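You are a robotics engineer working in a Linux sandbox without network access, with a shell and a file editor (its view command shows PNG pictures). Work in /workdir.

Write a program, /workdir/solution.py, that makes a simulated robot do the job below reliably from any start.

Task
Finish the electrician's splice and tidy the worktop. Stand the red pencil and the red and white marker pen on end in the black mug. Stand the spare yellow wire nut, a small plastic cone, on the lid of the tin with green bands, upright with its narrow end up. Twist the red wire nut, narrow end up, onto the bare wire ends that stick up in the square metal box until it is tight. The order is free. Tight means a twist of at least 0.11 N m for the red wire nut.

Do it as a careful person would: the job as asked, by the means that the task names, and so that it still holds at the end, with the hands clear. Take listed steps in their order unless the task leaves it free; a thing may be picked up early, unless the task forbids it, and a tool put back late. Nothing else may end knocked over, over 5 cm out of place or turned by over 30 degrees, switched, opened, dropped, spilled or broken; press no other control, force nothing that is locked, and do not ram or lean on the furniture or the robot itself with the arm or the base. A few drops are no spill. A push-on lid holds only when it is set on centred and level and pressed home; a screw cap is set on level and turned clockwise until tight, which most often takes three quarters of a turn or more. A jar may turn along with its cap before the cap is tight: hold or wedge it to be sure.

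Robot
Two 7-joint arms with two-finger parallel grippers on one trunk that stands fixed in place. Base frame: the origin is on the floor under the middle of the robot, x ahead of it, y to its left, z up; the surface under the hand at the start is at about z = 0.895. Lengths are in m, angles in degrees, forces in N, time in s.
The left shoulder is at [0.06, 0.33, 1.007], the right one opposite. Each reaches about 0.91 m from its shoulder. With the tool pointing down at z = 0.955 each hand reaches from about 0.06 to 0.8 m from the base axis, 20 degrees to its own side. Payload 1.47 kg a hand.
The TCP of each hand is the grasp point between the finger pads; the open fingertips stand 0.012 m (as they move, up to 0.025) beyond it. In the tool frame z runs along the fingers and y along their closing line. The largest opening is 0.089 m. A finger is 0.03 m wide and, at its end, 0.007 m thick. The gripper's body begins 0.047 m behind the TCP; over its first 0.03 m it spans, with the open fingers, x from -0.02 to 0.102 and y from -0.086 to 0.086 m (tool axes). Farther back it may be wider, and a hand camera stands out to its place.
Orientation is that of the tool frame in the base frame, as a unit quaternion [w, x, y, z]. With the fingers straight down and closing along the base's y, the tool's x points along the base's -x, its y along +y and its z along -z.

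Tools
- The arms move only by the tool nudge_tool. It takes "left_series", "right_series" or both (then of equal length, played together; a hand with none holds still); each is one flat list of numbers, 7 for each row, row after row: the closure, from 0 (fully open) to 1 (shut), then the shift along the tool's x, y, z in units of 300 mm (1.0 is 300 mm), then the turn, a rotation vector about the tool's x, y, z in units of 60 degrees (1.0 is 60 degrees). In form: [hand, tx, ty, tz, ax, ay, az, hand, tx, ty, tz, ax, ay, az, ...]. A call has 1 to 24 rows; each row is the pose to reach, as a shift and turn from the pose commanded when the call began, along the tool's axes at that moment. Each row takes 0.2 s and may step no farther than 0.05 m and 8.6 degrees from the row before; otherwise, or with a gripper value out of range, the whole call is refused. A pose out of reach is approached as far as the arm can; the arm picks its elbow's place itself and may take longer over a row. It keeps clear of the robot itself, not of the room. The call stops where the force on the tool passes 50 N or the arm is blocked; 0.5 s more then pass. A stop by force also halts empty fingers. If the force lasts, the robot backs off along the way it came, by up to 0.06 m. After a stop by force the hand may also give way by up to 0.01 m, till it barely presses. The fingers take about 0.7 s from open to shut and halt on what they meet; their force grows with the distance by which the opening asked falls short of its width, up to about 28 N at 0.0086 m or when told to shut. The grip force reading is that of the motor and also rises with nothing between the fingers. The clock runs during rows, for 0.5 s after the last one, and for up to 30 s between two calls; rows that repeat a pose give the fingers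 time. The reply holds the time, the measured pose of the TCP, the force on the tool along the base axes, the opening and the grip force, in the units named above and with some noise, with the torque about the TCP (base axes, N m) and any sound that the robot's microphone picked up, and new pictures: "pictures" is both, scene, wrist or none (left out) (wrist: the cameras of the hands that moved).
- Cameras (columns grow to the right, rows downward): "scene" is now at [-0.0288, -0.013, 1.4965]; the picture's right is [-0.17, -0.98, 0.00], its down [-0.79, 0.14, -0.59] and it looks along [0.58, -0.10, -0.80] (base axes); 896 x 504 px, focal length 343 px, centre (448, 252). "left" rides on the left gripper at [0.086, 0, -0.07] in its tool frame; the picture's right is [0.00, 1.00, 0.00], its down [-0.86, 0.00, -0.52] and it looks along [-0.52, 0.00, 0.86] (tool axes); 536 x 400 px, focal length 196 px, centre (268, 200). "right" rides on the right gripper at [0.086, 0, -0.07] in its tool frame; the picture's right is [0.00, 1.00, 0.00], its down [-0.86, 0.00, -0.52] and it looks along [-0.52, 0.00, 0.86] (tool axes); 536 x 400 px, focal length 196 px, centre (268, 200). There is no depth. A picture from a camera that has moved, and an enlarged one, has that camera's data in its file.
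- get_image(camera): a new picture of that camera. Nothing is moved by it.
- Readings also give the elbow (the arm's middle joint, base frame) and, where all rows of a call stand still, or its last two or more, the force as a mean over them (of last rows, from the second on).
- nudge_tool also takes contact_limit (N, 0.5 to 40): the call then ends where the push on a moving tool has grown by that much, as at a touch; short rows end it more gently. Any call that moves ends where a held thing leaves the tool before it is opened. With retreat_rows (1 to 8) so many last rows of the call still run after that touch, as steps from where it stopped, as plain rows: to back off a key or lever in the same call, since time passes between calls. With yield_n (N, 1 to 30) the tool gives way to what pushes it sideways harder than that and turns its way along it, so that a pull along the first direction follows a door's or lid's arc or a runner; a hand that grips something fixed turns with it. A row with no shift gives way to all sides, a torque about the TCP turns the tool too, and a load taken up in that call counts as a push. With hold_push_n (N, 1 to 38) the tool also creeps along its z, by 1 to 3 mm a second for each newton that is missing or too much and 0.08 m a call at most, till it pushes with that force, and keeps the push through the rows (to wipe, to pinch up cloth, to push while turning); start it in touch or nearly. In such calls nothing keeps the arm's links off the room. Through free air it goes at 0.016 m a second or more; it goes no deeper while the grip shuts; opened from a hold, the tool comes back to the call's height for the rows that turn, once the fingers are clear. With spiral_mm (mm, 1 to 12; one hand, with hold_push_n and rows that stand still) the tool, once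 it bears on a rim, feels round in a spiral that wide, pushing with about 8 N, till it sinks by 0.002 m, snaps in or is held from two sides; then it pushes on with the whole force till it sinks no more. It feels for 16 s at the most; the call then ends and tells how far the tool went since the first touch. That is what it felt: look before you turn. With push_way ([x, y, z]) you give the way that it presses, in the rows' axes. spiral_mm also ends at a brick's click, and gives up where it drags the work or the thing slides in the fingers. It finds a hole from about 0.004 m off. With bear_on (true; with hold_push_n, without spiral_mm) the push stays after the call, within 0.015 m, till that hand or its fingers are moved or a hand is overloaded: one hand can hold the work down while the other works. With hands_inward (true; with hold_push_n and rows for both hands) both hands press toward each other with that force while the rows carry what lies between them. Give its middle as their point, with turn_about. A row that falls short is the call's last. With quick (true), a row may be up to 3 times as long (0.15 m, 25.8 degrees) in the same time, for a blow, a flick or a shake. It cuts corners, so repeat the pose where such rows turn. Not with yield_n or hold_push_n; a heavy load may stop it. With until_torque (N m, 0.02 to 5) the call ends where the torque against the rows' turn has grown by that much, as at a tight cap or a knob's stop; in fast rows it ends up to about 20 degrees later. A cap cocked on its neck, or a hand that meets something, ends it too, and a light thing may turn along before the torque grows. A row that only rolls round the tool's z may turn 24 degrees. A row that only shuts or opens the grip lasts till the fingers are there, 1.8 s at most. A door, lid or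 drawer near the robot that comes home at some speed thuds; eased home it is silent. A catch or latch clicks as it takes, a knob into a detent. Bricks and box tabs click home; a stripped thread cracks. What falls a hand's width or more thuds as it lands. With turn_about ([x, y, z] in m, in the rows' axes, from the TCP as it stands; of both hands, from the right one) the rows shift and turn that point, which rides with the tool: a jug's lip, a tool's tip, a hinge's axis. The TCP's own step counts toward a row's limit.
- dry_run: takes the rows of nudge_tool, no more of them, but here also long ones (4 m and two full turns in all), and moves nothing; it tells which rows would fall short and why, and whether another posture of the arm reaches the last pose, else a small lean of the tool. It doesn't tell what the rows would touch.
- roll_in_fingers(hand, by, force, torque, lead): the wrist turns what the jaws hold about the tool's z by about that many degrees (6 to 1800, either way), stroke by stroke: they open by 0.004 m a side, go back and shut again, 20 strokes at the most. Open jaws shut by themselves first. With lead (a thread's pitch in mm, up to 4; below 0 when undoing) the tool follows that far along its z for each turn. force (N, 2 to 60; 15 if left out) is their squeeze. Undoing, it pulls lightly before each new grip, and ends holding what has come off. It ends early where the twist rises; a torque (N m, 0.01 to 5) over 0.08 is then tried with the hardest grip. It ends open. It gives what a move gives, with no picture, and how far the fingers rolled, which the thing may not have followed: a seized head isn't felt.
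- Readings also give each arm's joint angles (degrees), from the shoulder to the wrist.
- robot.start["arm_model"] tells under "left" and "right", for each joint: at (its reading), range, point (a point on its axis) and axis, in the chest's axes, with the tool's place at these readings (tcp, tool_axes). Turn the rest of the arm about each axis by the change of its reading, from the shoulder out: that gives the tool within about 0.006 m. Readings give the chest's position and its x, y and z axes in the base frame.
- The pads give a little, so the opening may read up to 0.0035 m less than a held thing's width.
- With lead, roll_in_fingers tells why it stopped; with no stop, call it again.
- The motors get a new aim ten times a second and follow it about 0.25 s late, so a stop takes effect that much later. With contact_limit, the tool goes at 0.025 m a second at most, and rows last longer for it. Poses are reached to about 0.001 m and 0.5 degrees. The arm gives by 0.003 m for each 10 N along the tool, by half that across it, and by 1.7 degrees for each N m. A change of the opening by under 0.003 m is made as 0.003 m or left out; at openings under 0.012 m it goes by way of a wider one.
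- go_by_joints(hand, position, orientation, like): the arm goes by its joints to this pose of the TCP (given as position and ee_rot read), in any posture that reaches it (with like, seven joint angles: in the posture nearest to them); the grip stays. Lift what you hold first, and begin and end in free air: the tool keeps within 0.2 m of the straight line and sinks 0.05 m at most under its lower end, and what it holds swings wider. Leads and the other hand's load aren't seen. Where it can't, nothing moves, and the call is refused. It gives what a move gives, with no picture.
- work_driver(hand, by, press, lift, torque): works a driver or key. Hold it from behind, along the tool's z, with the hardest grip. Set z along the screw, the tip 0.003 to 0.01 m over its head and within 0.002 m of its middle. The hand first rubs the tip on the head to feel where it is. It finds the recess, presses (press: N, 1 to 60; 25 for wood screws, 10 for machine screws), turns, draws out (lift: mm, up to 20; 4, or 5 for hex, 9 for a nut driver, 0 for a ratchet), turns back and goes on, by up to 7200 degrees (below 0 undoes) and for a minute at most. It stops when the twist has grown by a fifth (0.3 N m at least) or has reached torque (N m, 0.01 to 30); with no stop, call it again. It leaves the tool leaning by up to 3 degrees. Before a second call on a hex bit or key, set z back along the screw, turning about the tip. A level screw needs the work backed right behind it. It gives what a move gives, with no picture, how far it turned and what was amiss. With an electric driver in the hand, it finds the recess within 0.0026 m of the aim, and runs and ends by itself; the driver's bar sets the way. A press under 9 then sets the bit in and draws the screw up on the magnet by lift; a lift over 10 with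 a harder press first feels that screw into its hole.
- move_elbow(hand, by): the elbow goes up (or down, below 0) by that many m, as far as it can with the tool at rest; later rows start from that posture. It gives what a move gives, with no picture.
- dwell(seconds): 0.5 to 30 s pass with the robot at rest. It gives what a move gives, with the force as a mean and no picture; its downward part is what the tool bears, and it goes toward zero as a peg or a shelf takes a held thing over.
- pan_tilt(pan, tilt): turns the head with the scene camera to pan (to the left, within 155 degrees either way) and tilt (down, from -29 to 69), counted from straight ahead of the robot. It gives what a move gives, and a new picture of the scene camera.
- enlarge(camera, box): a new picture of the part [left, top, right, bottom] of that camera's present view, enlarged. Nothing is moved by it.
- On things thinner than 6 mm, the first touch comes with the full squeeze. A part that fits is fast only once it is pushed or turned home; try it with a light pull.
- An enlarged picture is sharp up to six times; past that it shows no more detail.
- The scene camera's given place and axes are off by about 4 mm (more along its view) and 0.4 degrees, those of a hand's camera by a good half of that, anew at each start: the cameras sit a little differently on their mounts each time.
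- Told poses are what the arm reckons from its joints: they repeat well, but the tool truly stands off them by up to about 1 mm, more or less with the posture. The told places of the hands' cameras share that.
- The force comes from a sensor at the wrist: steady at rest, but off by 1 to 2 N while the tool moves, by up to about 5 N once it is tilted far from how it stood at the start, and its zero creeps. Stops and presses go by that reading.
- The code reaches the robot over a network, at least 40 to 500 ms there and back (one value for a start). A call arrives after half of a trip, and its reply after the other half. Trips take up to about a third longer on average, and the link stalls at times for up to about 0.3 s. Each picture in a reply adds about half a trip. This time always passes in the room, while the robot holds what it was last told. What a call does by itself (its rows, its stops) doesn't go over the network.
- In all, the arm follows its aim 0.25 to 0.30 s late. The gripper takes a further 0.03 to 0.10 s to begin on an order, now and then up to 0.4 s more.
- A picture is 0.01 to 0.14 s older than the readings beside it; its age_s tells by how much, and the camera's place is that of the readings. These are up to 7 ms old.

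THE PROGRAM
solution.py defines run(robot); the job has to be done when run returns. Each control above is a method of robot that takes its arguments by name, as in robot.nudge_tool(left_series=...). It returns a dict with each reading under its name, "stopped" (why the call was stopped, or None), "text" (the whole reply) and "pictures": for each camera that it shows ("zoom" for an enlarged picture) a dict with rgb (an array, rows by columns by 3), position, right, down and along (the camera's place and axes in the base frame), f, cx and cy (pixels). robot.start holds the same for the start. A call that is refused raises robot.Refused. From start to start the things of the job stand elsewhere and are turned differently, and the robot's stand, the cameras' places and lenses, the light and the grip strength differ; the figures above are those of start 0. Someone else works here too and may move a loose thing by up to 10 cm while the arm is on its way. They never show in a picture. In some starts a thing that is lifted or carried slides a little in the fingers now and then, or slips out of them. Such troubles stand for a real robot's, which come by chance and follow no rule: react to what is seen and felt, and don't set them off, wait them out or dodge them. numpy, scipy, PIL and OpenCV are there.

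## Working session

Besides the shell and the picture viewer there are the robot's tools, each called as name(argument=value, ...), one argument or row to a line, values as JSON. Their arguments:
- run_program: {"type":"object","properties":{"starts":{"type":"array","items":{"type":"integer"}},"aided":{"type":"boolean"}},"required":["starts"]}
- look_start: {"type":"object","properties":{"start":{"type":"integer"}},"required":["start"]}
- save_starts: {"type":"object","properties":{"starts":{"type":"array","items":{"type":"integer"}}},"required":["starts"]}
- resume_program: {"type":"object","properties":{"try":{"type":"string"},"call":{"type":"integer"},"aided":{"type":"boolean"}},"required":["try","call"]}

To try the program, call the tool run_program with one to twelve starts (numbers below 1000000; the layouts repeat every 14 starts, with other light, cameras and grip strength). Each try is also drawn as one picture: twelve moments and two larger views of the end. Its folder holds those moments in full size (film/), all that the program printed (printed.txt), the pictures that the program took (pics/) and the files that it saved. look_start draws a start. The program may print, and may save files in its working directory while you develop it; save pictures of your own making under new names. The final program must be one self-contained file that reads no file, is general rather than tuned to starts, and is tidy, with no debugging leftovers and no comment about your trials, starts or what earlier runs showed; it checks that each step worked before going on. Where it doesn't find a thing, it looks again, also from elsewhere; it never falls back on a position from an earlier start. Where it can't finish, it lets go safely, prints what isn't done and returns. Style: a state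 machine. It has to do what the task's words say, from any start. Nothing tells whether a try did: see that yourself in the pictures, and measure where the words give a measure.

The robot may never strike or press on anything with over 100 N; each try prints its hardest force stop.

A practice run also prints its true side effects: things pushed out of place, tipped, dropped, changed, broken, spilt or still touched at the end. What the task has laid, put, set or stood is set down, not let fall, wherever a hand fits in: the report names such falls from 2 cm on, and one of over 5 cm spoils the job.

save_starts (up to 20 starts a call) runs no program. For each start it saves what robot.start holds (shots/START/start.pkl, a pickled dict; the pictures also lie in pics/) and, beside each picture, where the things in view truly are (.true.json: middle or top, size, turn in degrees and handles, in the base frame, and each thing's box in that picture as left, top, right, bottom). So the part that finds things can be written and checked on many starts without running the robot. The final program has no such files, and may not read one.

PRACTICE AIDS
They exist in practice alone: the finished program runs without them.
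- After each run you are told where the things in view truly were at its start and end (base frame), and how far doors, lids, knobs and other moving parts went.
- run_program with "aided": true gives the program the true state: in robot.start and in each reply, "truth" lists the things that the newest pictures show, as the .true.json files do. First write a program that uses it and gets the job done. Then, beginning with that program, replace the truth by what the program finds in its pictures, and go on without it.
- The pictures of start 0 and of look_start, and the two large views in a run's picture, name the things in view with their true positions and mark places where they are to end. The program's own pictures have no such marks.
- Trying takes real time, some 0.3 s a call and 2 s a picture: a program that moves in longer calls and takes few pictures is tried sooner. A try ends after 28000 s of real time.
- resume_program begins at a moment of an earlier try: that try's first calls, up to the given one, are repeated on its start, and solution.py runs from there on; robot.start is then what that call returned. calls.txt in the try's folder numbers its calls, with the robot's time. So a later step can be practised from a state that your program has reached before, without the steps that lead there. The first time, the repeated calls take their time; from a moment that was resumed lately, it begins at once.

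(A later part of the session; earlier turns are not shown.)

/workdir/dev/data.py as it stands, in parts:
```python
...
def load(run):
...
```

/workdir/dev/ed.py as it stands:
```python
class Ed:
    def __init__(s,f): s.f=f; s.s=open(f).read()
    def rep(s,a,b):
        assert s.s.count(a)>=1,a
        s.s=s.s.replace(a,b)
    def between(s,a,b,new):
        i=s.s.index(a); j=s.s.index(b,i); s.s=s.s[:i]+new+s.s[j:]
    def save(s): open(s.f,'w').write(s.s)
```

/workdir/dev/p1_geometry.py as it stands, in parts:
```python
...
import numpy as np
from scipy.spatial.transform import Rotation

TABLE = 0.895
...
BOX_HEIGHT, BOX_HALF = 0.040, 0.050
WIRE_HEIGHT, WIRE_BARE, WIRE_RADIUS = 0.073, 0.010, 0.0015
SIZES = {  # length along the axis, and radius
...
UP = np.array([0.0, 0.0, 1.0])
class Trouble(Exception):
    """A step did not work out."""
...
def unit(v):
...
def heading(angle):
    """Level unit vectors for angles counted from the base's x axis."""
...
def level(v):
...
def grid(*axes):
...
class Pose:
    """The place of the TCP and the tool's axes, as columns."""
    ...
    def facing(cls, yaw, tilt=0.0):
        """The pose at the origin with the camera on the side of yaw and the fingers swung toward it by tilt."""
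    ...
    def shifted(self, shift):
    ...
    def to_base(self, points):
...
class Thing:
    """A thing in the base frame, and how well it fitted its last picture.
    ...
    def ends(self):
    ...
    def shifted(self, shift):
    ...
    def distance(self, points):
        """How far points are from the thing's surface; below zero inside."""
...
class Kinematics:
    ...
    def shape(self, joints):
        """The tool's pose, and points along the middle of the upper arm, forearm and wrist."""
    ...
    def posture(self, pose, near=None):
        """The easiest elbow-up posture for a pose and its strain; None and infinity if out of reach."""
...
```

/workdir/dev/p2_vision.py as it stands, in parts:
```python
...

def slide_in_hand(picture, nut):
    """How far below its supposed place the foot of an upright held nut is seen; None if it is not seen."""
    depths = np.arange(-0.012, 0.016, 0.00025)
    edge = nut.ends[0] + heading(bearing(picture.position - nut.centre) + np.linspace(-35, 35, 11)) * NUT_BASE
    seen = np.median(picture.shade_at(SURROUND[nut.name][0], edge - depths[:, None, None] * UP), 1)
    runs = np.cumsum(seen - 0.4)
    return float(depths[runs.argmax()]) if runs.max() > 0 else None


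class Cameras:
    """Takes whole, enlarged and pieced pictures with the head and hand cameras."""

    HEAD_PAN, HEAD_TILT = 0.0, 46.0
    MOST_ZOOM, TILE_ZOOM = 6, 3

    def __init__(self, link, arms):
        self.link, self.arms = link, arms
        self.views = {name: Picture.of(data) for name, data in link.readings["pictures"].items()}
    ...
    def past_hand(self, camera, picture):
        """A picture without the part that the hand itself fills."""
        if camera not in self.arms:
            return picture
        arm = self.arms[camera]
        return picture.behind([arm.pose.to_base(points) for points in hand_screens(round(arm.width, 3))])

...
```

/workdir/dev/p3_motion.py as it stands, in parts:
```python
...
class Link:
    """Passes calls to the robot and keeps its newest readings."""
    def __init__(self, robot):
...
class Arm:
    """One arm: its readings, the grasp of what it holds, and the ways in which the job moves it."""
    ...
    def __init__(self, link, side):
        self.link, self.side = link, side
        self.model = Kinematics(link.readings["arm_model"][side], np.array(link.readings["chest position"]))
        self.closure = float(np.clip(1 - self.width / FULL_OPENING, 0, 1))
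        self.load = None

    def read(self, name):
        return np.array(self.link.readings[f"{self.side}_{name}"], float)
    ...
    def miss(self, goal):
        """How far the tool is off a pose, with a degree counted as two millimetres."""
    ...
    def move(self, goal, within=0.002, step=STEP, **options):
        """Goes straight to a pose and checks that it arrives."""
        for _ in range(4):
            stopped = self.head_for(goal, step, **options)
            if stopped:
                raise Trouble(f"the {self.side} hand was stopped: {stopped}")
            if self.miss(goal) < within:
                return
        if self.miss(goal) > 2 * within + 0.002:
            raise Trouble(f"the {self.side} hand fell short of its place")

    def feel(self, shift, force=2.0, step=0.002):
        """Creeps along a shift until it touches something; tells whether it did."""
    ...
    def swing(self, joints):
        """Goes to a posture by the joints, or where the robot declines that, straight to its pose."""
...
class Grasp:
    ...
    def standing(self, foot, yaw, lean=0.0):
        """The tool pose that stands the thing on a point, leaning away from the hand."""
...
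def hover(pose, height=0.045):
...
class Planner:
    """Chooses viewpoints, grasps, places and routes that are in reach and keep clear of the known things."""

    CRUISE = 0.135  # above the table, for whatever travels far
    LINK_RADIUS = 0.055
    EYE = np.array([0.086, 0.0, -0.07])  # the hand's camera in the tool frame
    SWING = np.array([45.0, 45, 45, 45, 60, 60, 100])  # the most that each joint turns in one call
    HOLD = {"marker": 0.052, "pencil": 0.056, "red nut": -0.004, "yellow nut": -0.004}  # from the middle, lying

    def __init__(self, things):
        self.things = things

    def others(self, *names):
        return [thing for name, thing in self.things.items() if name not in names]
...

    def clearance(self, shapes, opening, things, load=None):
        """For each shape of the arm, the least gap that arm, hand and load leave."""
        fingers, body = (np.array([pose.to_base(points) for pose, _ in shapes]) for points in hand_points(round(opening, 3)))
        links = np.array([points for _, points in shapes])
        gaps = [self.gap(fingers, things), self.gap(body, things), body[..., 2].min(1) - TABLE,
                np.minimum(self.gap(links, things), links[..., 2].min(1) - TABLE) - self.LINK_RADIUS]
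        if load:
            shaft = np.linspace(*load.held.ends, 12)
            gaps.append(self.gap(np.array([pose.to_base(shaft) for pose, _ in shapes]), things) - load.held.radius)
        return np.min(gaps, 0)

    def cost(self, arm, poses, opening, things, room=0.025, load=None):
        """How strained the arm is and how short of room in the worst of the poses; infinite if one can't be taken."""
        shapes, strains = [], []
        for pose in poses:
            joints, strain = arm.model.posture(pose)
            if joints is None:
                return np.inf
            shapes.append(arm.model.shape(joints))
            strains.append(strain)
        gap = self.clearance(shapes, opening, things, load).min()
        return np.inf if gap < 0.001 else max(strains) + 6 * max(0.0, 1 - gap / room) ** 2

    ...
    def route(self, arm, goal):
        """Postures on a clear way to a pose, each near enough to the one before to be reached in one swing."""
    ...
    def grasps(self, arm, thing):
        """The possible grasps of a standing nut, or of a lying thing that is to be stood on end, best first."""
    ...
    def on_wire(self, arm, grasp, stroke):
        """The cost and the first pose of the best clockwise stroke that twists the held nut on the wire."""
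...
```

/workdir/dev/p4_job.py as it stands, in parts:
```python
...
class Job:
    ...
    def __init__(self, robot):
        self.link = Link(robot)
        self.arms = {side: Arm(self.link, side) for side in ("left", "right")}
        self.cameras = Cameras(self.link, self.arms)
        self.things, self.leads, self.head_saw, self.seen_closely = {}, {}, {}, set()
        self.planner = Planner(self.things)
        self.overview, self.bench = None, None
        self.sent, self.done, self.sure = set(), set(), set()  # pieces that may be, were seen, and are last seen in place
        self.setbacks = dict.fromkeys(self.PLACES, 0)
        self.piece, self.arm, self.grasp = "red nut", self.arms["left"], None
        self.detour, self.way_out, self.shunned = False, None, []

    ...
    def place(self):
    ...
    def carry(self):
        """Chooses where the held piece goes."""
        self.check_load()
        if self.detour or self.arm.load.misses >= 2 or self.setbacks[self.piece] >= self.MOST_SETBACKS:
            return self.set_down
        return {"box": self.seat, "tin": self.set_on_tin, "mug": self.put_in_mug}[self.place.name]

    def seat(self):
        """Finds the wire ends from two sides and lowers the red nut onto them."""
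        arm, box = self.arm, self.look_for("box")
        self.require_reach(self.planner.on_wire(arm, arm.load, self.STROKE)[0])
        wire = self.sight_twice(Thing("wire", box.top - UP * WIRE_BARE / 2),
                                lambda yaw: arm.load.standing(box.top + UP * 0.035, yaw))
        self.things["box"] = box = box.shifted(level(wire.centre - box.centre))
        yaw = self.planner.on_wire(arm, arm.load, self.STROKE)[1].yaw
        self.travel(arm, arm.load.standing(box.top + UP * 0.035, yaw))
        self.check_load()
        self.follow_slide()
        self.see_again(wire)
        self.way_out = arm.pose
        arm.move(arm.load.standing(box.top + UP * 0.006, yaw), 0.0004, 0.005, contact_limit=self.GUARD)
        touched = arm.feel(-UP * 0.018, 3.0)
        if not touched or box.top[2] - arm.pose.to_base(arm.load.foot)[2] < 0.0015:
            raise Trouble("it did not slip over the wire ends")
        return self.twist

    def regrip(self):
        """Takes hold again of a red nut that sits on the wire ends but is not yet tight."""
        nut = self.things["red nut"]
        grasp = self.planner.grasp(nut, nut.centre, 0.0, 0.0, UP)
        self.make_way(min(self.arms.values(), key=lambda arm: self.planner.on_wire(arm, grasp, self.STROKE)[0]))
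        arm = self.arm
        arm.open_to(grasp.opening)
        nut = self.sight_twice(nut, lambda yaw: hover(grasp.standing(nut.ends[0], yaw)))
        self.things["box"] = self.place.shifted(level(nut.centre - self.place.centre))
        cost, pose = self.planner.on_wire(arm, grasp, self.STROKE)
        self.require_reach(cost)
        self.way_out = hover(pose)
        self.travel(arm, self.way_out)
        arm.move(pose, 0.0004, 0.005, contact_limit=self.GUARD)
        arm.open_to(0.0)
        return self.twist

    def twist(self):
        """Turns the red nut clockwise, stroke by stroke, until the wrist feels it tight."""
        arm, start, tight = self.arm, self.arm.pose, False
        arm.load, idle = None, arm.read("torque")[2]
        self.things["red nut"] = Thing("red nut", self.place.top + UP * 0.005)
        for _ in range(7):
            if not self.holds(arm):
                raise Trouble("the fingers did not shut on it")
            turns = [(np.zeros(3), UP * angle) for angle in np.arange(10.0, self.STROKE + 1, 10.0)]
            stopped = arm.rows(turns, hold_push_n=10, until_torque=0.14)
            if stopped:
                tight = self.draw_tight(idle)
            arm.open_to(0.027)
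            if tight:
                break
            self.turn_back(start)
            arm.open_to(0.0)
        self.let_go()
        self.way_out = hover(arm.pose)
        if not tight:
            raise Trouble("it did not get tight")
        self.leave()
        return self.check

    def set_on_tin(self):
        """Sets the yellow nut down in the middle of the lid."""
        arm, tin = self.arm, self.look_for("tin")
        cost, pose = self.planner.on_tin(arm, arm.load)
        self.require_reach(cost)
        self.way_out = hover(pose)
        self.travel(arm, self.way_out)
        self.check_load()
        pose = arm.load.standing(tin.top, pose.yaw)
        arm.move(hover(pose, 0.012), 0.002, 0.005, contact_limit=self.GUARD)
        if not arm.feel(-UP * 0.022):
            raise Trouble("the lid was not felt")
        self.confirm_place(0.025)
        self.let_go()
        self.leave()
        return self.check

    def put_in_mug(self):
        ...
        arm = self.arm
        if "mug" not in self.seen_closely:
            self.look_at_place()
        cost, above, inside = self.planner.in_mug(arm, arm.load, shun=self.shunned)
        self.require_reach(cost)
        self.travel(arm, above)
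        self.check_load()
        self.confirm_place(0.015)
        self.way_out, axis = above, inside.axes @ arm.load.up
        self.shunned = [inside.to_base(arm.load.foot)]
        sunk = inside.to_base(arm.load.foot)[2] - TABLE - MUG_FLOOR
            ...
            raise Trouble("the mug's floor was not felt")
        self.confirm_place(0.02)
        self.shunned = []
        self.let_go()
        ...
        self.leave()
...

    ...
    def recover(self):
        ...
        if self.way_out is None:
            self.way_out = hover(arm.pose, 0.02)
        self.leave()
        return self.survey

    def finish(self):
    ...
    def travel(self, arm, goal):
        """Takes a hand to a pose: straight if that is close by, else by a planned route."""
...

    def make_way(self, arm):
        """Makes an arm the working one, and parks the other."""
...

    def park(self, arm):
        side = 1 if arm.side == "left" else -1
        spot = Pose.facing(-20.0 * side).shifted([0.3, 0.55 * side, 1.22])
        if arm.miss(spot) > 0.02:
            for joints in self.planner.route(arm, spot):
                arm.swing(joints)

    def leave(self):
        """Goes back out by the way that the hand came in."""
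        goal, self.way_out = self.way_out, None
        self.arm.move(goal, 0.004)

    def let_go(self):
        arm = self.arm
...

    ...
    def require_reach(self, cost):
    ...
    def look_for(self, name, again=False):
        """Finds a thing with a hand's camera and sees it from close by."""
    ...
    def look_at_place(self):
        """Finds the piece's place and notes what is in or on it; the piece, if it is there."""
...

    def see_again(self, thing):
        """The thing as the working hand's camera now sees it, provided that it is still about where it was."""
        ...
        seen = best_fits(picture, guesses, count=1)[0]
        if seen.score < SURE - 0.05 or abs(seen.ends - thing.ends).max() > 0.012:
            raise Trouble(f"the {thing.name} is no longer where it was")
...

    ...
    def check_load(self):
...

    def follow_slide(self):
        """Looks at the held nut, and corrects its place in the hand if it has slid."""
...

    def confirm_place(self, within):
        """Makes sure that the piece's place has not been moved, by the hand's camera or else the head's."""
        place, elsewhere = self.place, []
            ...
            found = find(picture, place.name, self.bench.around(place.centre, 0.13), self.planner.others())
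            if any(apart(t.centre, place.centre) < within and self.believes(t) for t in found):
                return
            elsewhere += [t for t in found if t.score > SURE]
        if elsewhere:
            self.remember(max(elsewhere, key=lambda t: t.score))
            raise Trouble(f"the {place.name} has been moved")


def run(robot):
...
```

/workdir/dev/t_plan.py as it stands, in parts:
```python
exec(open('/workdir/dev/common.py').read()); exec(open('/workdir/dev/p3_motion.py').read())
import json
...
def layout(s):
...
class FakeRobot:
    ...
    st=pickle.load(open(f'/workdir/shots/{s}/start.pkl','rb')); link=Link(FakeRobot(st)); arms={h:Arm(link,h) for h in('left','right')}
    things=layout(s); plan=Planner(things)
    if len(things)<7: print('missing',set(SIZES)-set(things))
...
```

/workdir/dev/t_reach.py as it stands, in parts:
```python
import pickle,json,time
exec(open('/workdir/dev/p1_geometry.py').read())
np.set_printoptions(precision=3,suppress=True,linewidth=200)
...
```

```bash
cd /workdir/dev; cat > /tmp/e3.py <<'E'
import sys; sys.path.insert(0,'/workdir/dev')
from ed import Ed
g=Ed('/workdir/dev/p1_geometry.py')
g.rep("WIRE_RADIUS = 0.073,","WIRE_RADIUS = 0.072,")
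g.save()
v=Ed('/workdir/dev/p2_vision.py')
v.between('def slide_in_hand','class Cameras','')
v.save()
m=Ed('/workdir/dev/p3_motion.py')
m.rep('''        self.load = None

''','''        sign = 1 if side == "left" else -1
        self.parking = Pose.facing(-10.0 * sign).shifted([0.25, 0.62 * sign, 1.22])
        self.load = None

''')
m.rep('''    LINK_RADIUS = 0.055
''','''    LINK_RADIUS, ELBOW_ROOM = 0.055, 0.17  # of a link; between the middles of two parts of the robot
    MAST = grid([-0.03], [0.0], np.arange(0.9, 1.55, 0.05))
''')
m.rep('''    def __init__(self, things):
        self.things = things
''','''    def __init__(self, things, arms):
        self.things, self.rest_of_robot = things, {}
        for arm, other in itertools.permutations(arms):
            parked = other.model.shape(other.model.posture(other.parking)[0])
            self.rest_of_robot[arm] = np.vstack([self.MAST, other.model.shoulder, self.spine(parked)])

    @staticmethod
    def spine(shape):
        """Points along the middle of a whole arm, down to the TCP."""
        pose, links = shape
        return np.vstack([links, pose.to_base(np.outer(np.linspace(-0.2, 0.0, 5), UP))])
''')
m.rep('''    def clearance(self, shapes, opening, things, load=None):
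        """For each shape of the arm, the least gap that arm, hand and load leave."""
''','''    def clearance(self, arm, shapes, opening, things, load=None):
        """For each shape of an arm, the least gap that arm, hand and load leave while the other arm is parked."""
''')
m.rep('''- TABLE) - self.LINK_RADIUS]
''','''- TABLE) - self.LINK_RADIUS,
                [cdist(self.spine(shape), self.rest_of_robot[arm]).min() - self.ELBOW_ROOM for shape in shapes]]
''')
m.rep("self.clearance(shapes,","self.clearance(arm, shapes,")
m.save()
g=Ed('/workdir/dev/p1_geometry.py')
g.rep("from scipy.spatial.transform","from scipy.spatial.distance import cdist\nfrom scipy.spatial.transform")
g.save()
j=Ed('/workdir/dev/p4_job.py')
j.rep("Planner(self.things)","Planner(self.things, self.arms.values())")
j.between("    def park(self, arm):","    def let_go",'''    def park(self, arm):
        if arm.miss(arm.parking) > 0.02:
            for joints in self.planner.route(arm, arm.parking):
                arm.swing(joints)

    def leave(self, within=0.004):
        """Goes back out by the way that the hand came in."""
        goal, self.way_out = self.way_out, None
        self.arm.move(goal, within)

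''')
j.rep('''            self.way_out = hover(arm.pose, 0.02)
        self.leave()
''','''            self.way_out = hover(arm.pose, 0.02)
        self.leave(np.inf)
        self.seen_closely.discard(self.PLACES[self.piece])
''')
j.rep('''            return self.set_down
        return {''','''            return self.set_down
        if self.place.name not in self.seen_closely or self.place.name == "tin":
            self.look_at_place()
        return {''')
j.between("    def seat(self):","    def regrip",'''    def seat(self):
        """Brings the red nut over the wire ends, centres it by the hand's camera and lowers it onto them."""
        arm, wire = self.arm, Thing("wire", self.place.top - UP * WIRE_BARE / 2)
        cost, pose = self.planner.on_wire(arm, arm.load, self.STROKE)
        self.require_reach(cost)
        for within in (0.012, 0.002):
            self.travel(arm, arm.load.standing(wire.ends[1] + UP * 0.035, pose.yaw))
            self.check_load()
            wire = self.see_again(wire, within)
        self.things["box"] = self.place.shifted(level(wire.centre - self.place.centre))
        self.way_out = arm.pose
        arm.move(arm.load.standing(wire.ends[1] + UP * 0.016, pose.yaw), 0.0004, 0.005, contact_limit=self.GUARD)
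        if not arm.feel(-UP * 0.03, 3.0):
            raise Trouble("the wire ends were not felt")
        return self.twist

''')
j.rep('''        self.way_out = hover(pose)
        self.travel(arm, self.way_out)
''','''        self.descend_from(hover(pose))
''')
j.rep('''        self.travel(arm, above)
        self.check_load()
        self.confirm_place(0.015)
        self.way_out, axis = above, inside.axes @ arm.load.up
''','''        self.descend_from(above)
        self.check_load()
        seen, axis = self.confirm_place(0.015), inside.axes @ arm.load.up
''')
j.rep('''        self.confirm_place(0.02)
''','''        if not (self.confirm_place(0.02) or seen or arm.load.misses):
            raise Trouble("the mug is not seen round it")
''')
j.rep('''        if "mug" not in self.seen_closely:
            self.look_at_place()
''','')
j.rep('''        arm, tin = self.arm, self.look_for("tin")
''','''        arm = self.arm
''')
j.rep('''        pose = arm.load.standing(tin.top, pose.yaw)
''','')
j.rep('''    def make_way(self, arm):''','''    def descend_from(self, pose):
        """Takes the working hand to a pose from which it is to go in among things, and notes that as its way out."""
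        self.travel(self.arm, pose)
        self.way_out = pose

    def make_way(self, arm):''')
j.rep("descend_from","poise_at")
j.rep('''        arm.load, idle = None, arm.read("torque")[2]
        self.things["red nut"] = Thing("red nut", self.place.top + UP * 0.005)
''','''        idle = arm.read("torque")[2]
''')
j.rep('''            if stopped:
                tight''','''            if arm.load and arm.pose.position[2] < start.position[2] - 0.014:
                raise Trouble("it went past the wire ends")
            arm.load, self.things["red nut"] = None, Thing("red nut", self.place.top + UP * 0.005)
            if stopped:
                tight''')
j.rep('''    def see_again(self, thing):''','''    def see_again(self, thing, within=0.012):''')
j.rep('''abs(seen.ends - thing.ends).max() > 0.012:''','''abs(seen.ends - thing.ends).max() > within:''')
j.between("    def follow_slide","    def confirm_place","")
j.rep('''        """Makes sure that the piece's place has not been moved, by the hand's camera or else the head's."""''',
'''        """Whether the hand's or the head camera shows the piece's place where it was; Trouble if it shows elsewhere."""''')
j.rep('''for t in found):
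                return
''','''for t in found):
                return True
''')
j.rep('''            raise Trouble(f"the {place.name} has been moved")
''','''            raise Trouble(f"the {place.name} has been moved")
        return False
''')
j.save()
d=Ed('/workdir/dev/p5_dev.py')
d.rep(' follow_slide','')
d.save()
E
python3 /tmp/e3.py; ./build.sh; grep -n "poise_at" -B3 -A3 p4_job.py | sed -n 1,60p; sed -n 30,50p t_plan.py
```

```text
168-        self.things["box"] = self.place.shifted(level(nut.centre - self.place.centre))
169-        cost, pose = self.planner.on_wire(arm, grasp, self.STROKE)
170-        self.require_reach(cost)
171:        self.poise_at(hover(pose))
172-        arm.move(pose, 0.0004, 0.005, contact_limit=self.GUARD)
173-        arm.open_to(0.0)
174-        return self.twist
--
204-        arm = self.arm
205-        cost, pose = self.planner.on_tin(arm, arm.load)
206-        self.require_reach(cost)
207:        self.poise_at(hover(pose))
208-        self.check_load()
209-        arm.move(hover(pose, 0.012), 0.002, 0.005, contact_limit=self.GUARD)
210-        if not arm.feel(-UP * 0.022):
--
219-        arm = self.arm
220-        cost, above, inside = self.planner.in_mug(arm, arm.load, shun=self.shunned)
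221-        self.require_reach(cost)
222:        self.poise_at(above)
223-        self.check_load()
224-        seen, axis = self.confirm_place(0.015), inside.axes @ arm.load.up
225-        self.shunned = [inside.to_base(arm.load.foot)]
--
241-        cost, pose = self.resting_place(arm, arm.load)
242-        if not np.isfinite(cost):
243-            raise Trouble("no free spot to put it down")
244:        self.poise_at(hover(pose))
245-        arm.move(hover(pose, 0.012), 0.002, 0.005, contact_limit=self.GUARD)
246-        if not arm.feel(-UP * 0.022):
247-            raise Trouble("the table was not felt")
--
318-        if arm.miss(goal) > 0.0015:
319-            arm.move(goal)
320-
321:    def poise_at(self, pose):
322-        """Takes the working hand to a pose from which it is to go in among things, and notes that as its way out."""
323-        self.travel(self.arm, pose)
324-        self.way_out = pose
            res=[(g,*dc(g)) for g in kinds.values()]; g,c,p=min(res,key=lambda r:r[0].cost+r[1])
            line+=f' | {h} g{g.cost:.1f} tilt {g.pose.tilt:.0f} + {c:.1f}'
            if np.isfinite(c): line+=f' tilt {p.tilt:.0f} q {arm.model.posture(p)[0].round().astype(int)}'
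        print(line,f'{time.time()-t0:.1f}s')
```

```bash
cd /workdir/dev; sed -i 's/plan=Planner(things)/plan=Planner(things,arms.values())/' t_plan.py; cat > t_inbox.py <<'E'
src=open('/workdir/dev/t_plan.py').read().split("if __name__")[0]; exec(src)
rng=np.random.default_rng(0); ok=[]
for k in range(24):
    s=k%14
    st=pickle.load(open(f'/workdir/shots/{s}/start.pkl','rb')); link=Link(FakeRobot(st)); arms={h:Arm(link,h) for h in('left','right')}
    things=layout(s); plan=Planner(things,arms.values()); b=things['box']
    while True:
        o=rng.uniform(-.04,.04,2); n=Thing('red nut',b.centre+b.axis*o[0]+np.cross(UP,b.axis)*o[1]+UP*.008,unit(heading(rng.uniform(0,360))-.13*UP))
        if b.distance(n.ends).min()>.006: break
    things['red nut']=n
    ok.append(min([g.cost for a in arms.values() for g in plan.grasps(a,n)],default=99))
print(np.round(ok))
E
python3 t_inbox.py; timeout 500 python3 t_plan.py | grep -v missing | sed 's/ q \[[^]]*\]//g' | cut -c1-120
```

```text
[99. 99.  6. 99. 99. 99. 99. 99. 99. 99. 99. 99. 99.  5. 99. 99. 99. 99. 99. 99. 99. 99. 99. 99.]
 0 red nut    [47.  5.]  | left g0.2 tilt 0 + 0.0 tilt 0 | right g0.0 tilt 0 + 0.1 tilt 0 0.2s
 0 yellow nut [ 51.  -39.5]  | left none | right g0.4 tilt 15 + 0.0 tilt 15 0.3s
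 0 marker     [45.6 22.3]  | left g0.8 tilt 55 + 0.4 tilt -25 | right g0.4 tilt 10 + 3.6 tilt -80 0.7s
 0 pencil     [ 38.4 -25.3]  | left g0.1 tilt 35 + 0.1 tilt -39 | right g0.8 tilt 10 + 3.9 tilt -80 0.6s
 1 red nut    [52. 10.]  | left g0.9 tilt 0 + 0.0 tilt 0 | right g0.7 tilt 0 + inf 0.2s
 1 yellow nut [ 60.3 -10.9]  | left g9.7 tilt 30 + 0.0 tilt 30 | right g0.4 tilt -15 + 0.0 tilt -15 0.4s
 1 marker     [51.9 35.4]  | left g0.7 tilt 55 + 0.4 tilt -25 | right g0.1 tilt 35 + 3.3 tilt -55 0.5s
 1 pencil     [ 48.7 -23.3]  | left none | right g0.4 tilt 10 + 3.3 tilt -70 0.2s
 2 red nut    [52. 10.]  | left g0.0 tilt 0 + 0.0 tilt 0 | right g0.0 tilt 0 + inf 0.2s
 2 yellow nut [ 49.8 -30.4]  | left g2.5 tilt 30 + inf | right g0.5 tilt -15 + 0.0 tilt -15 0.4s
 2 marker     [60.1 14.1]  | left g0.3 tilt 45 + 0.6 tilt -35 | right g0.1 tilt 25 + 2.5 tilt -65 0.6s
 2 pencil     [59.4 -6.2]  | left g0.2 tilt 45 + 0.0 tilt -29 | right g0.8 tilt 25 + 2.1 tilt -65 0.5s
 3 red nut    [52. 10.]  | left g0.8 tilt 0 + 0.0 tilt 0 | right g0.8 tilt 0 + inf 0.2s
 3 yellow nut [ 50.4 -10.8]  | left g0.0 tilt 0 + inf | right g0.0 tilt 0 + 0.0 tilt 0 0.6s
 3 marker     [55.3 41.3]  | left g0.1 tilt 35 + 0.8 tilt -45 | right none 0.4s
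 3 pencil     [58.   2.6]  | left g2.0 tilt 10 + 0.9 tilt -64 | right g1.1 tilt 10 + 2.1 tilt -70 0.3s
 4 red nut    [57. 10.]  | left g0.0 tilt 0 + 0.5 tilt 0 | right g0.1 tilt 0 + inf 0.1s
 4 yellow nut [55.7  4.2]  | left g0.4 tilt 15 + 0.0 tilt 15 | right g0.0 tilt 0 + 0.0 tilt 0 0.6s
 4 marker     [66.2 30.6]  | left g0.2 tilt 45 + 0.8 tilt -35 | right none 0.3s
 4 pencil     [66.4 -1.7]  | left g0.1 tilt 35 + 0.3 tilt -39 | right none 0.3s
 5 red nut    [57. 15.]  | left g0.0 tilt 0 + 0.4 tilt 0 | right none 0.1s
 5 yellow nut [59.4 -7. ]  | left g0.1 tilt 0 + inf | right g0.0 tilt 0 + 0.0 tilt 0 0.5s
 5 marker     [61.  47.7]  | left g0.6 tilt 35 + 0.9 tilt -45 | right none 0.2s
 5 pencil     [45.9  4.4]  | left g0.2 tilt 25 + 0.4 tilt -49 | right g0.5 tilt 45 + inf 0.4s
 6 red nut    [52. 15.]  | left g0.0 tilt 0 + 0.0 tilt 0 | right g0.1 tilt 0 + inf 0.2s
 6 yellow nut [ 65.8 -28.7]  | left none | right g0.0 tilt 0 + 0.0 tilt 0 0.4s
 6 marker     [64.3  7.3]  | left g0.2 tilt 45 + 0.6 tilt -35 | right g0.2 tilt 25 + 1.1 tilt -55 0.6s
 6 pencil     [ 60.3 -18.1]  | left g3.8 tilt 55 + 0.0 tilt -19 | right g1.0 tilt -10 + 1.4 tilt 64 0.5s
 7 red nut    [57.  5.]  | left g0.0 tilt 0 + 1.5 tilt 0 | right g0.0 tilt 0 + inf 0.1s
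 7 yellow nut [ 46.6 -38.6]  | left g4.1 tilt 30 + inf | right g0.0 tilt 0 + 0.0 tilt 0 0.4s
 7 marker     [54.5 33.5]  | left g0.4 tilt 10 + 1.6 tilt -70 | right none 0.2s
 7 pencil     [51.6 -9.7]  | left g0.3 tilt 25 + 0.3 tilt -49 | right g0.5 tilt 45 + inf 0.3s
 8 red nut    [57. 10.]  | left g0.0 tilt 0 + 0.2 tilt 0 | right g0.1 tilt 0 + inf 0.2s
 8 yellow nut [57.8 -8.9]  | left g1.5 tilt 30 + 0.0 tilt 30 | right g0.0 tilt 0 + 0.1 tilt 0 0.5s
 8 marker     [68.1 43.1]  | left g0.7 tilt 10 + 1.5 tilt -70 | right none 0.3s
 8 pencil     [62.2 -6.2]  | left g0.1 tilt 35 + 0.1 tilt -39 | right g0.5 tilt 35 + 1.7 tilt -55 0.5s
 9 red nut    [52. 10.]  | left g0.0 tilt 0 + 0.0 tilt 0 | right g0.0 tilt 0 + inf 0.2s
 9 yellow nut [ 55.5 -36.1]  | left none | right g0.4 tilt -15 + 0.0 tilt -15 0.5s
 9 marker     [45.8 17.7]  | left g0.4 tilt 10 + 1.5 tilt -70 | right g0.1 tilt 25 + 1.5 tilt -55 0.5s
 9 pencil     [ 61.8 -22.1]  | left g2.3 tilt 55 + 0.0 tilt -25 | right g0.2 tilt 25 + 1.3 tilt -55 0.2s
10 red nut    [52. 10.]  | left g0.0 tilt 0 + 0.1 tilt 0 | right g0.0 tilt 0 + inf 0.2s
10 yellow nut [ 45.  -33.8]  | left g3.0 tilt 30 + inf | right g0.4 tilt -15 + 0.0 tilt -15 0.4s
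10 marker     [52. 25.]  | left g0.3 tilt 45 + 0.6 tilt -35 | right g0.3 tilt 35 + 2.8 tilt -55 0.5s
10 pencil     [ 56.4 -10.7]  | left g0.1 tilt 35 + 0.2 tilt -39 | right g0.3 tilt 35 + 2.0 tilt -55 0.4s
11 red nut    [47. 15.]  | left g2.4 tilt 0 + 0.1 tilt 0 | right g2.3 tilt 0 + inf 0.2s
11 yellow nut [ 63.2 -16.5]  | left g1.4 tilt 30 + inf | right g0.0 tilt 0 + 0.0 tilt 0 0.4s
11 marker     [48.8 34.6]  | left g0.3 tilt 25 + 1.0 tilt -55 | right none 0.4s
11 pencil     [37.2 11.1]  | left g0.9 tilt 45 + 0.1 tilt -29 | right g0.5 tilt 10 + inf 0.5s
12 red nut    [52. 15.]  | left g0.8 tilt 0 + 0.0 tilt 0 | right g0.5 tilt 0 + inf 0.2s
12 yellow nut [ 52.2 -21.5]  | left g0.4 tilt 15 + inf | right g0.4 tilt -15 + 0.0 tilt -15 0.5s
12 marker     [55.4 46.7]  | left g0.4 tilt 35 + 0.8 tilt -45 | right none 0.2s
12 pencil     [47.6 18.7]  | left g1.1 tilt 45 + 0.1 tilt -29 | right g1.7 tilt 25 + 1.0 tilt -55 0.6s
13 red nut    [52. 10.]  | left g0.0 tilt 0 + 0.0 tilt 0 | right g0.0 tilt 0 + inf 0.2s
13 yellow nut [ 42.5 -11.6]  | left g1.5 tilt 30 + 0.0 tilt 30 | right g0.4 tilt 15 + 0.0 tilt 15 0.6s
13 marker     [51.9 43. ]  | left g0.1 tilt 25 + 1.0 tilt -55 | right none 0.3s
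13 pencil     [56.8 -8.2]  | left g4.0 tilt 35 + 0.1 tilt -39 | right g1.2 tilt -10 + 1.0 tilt 64 0.5s
```

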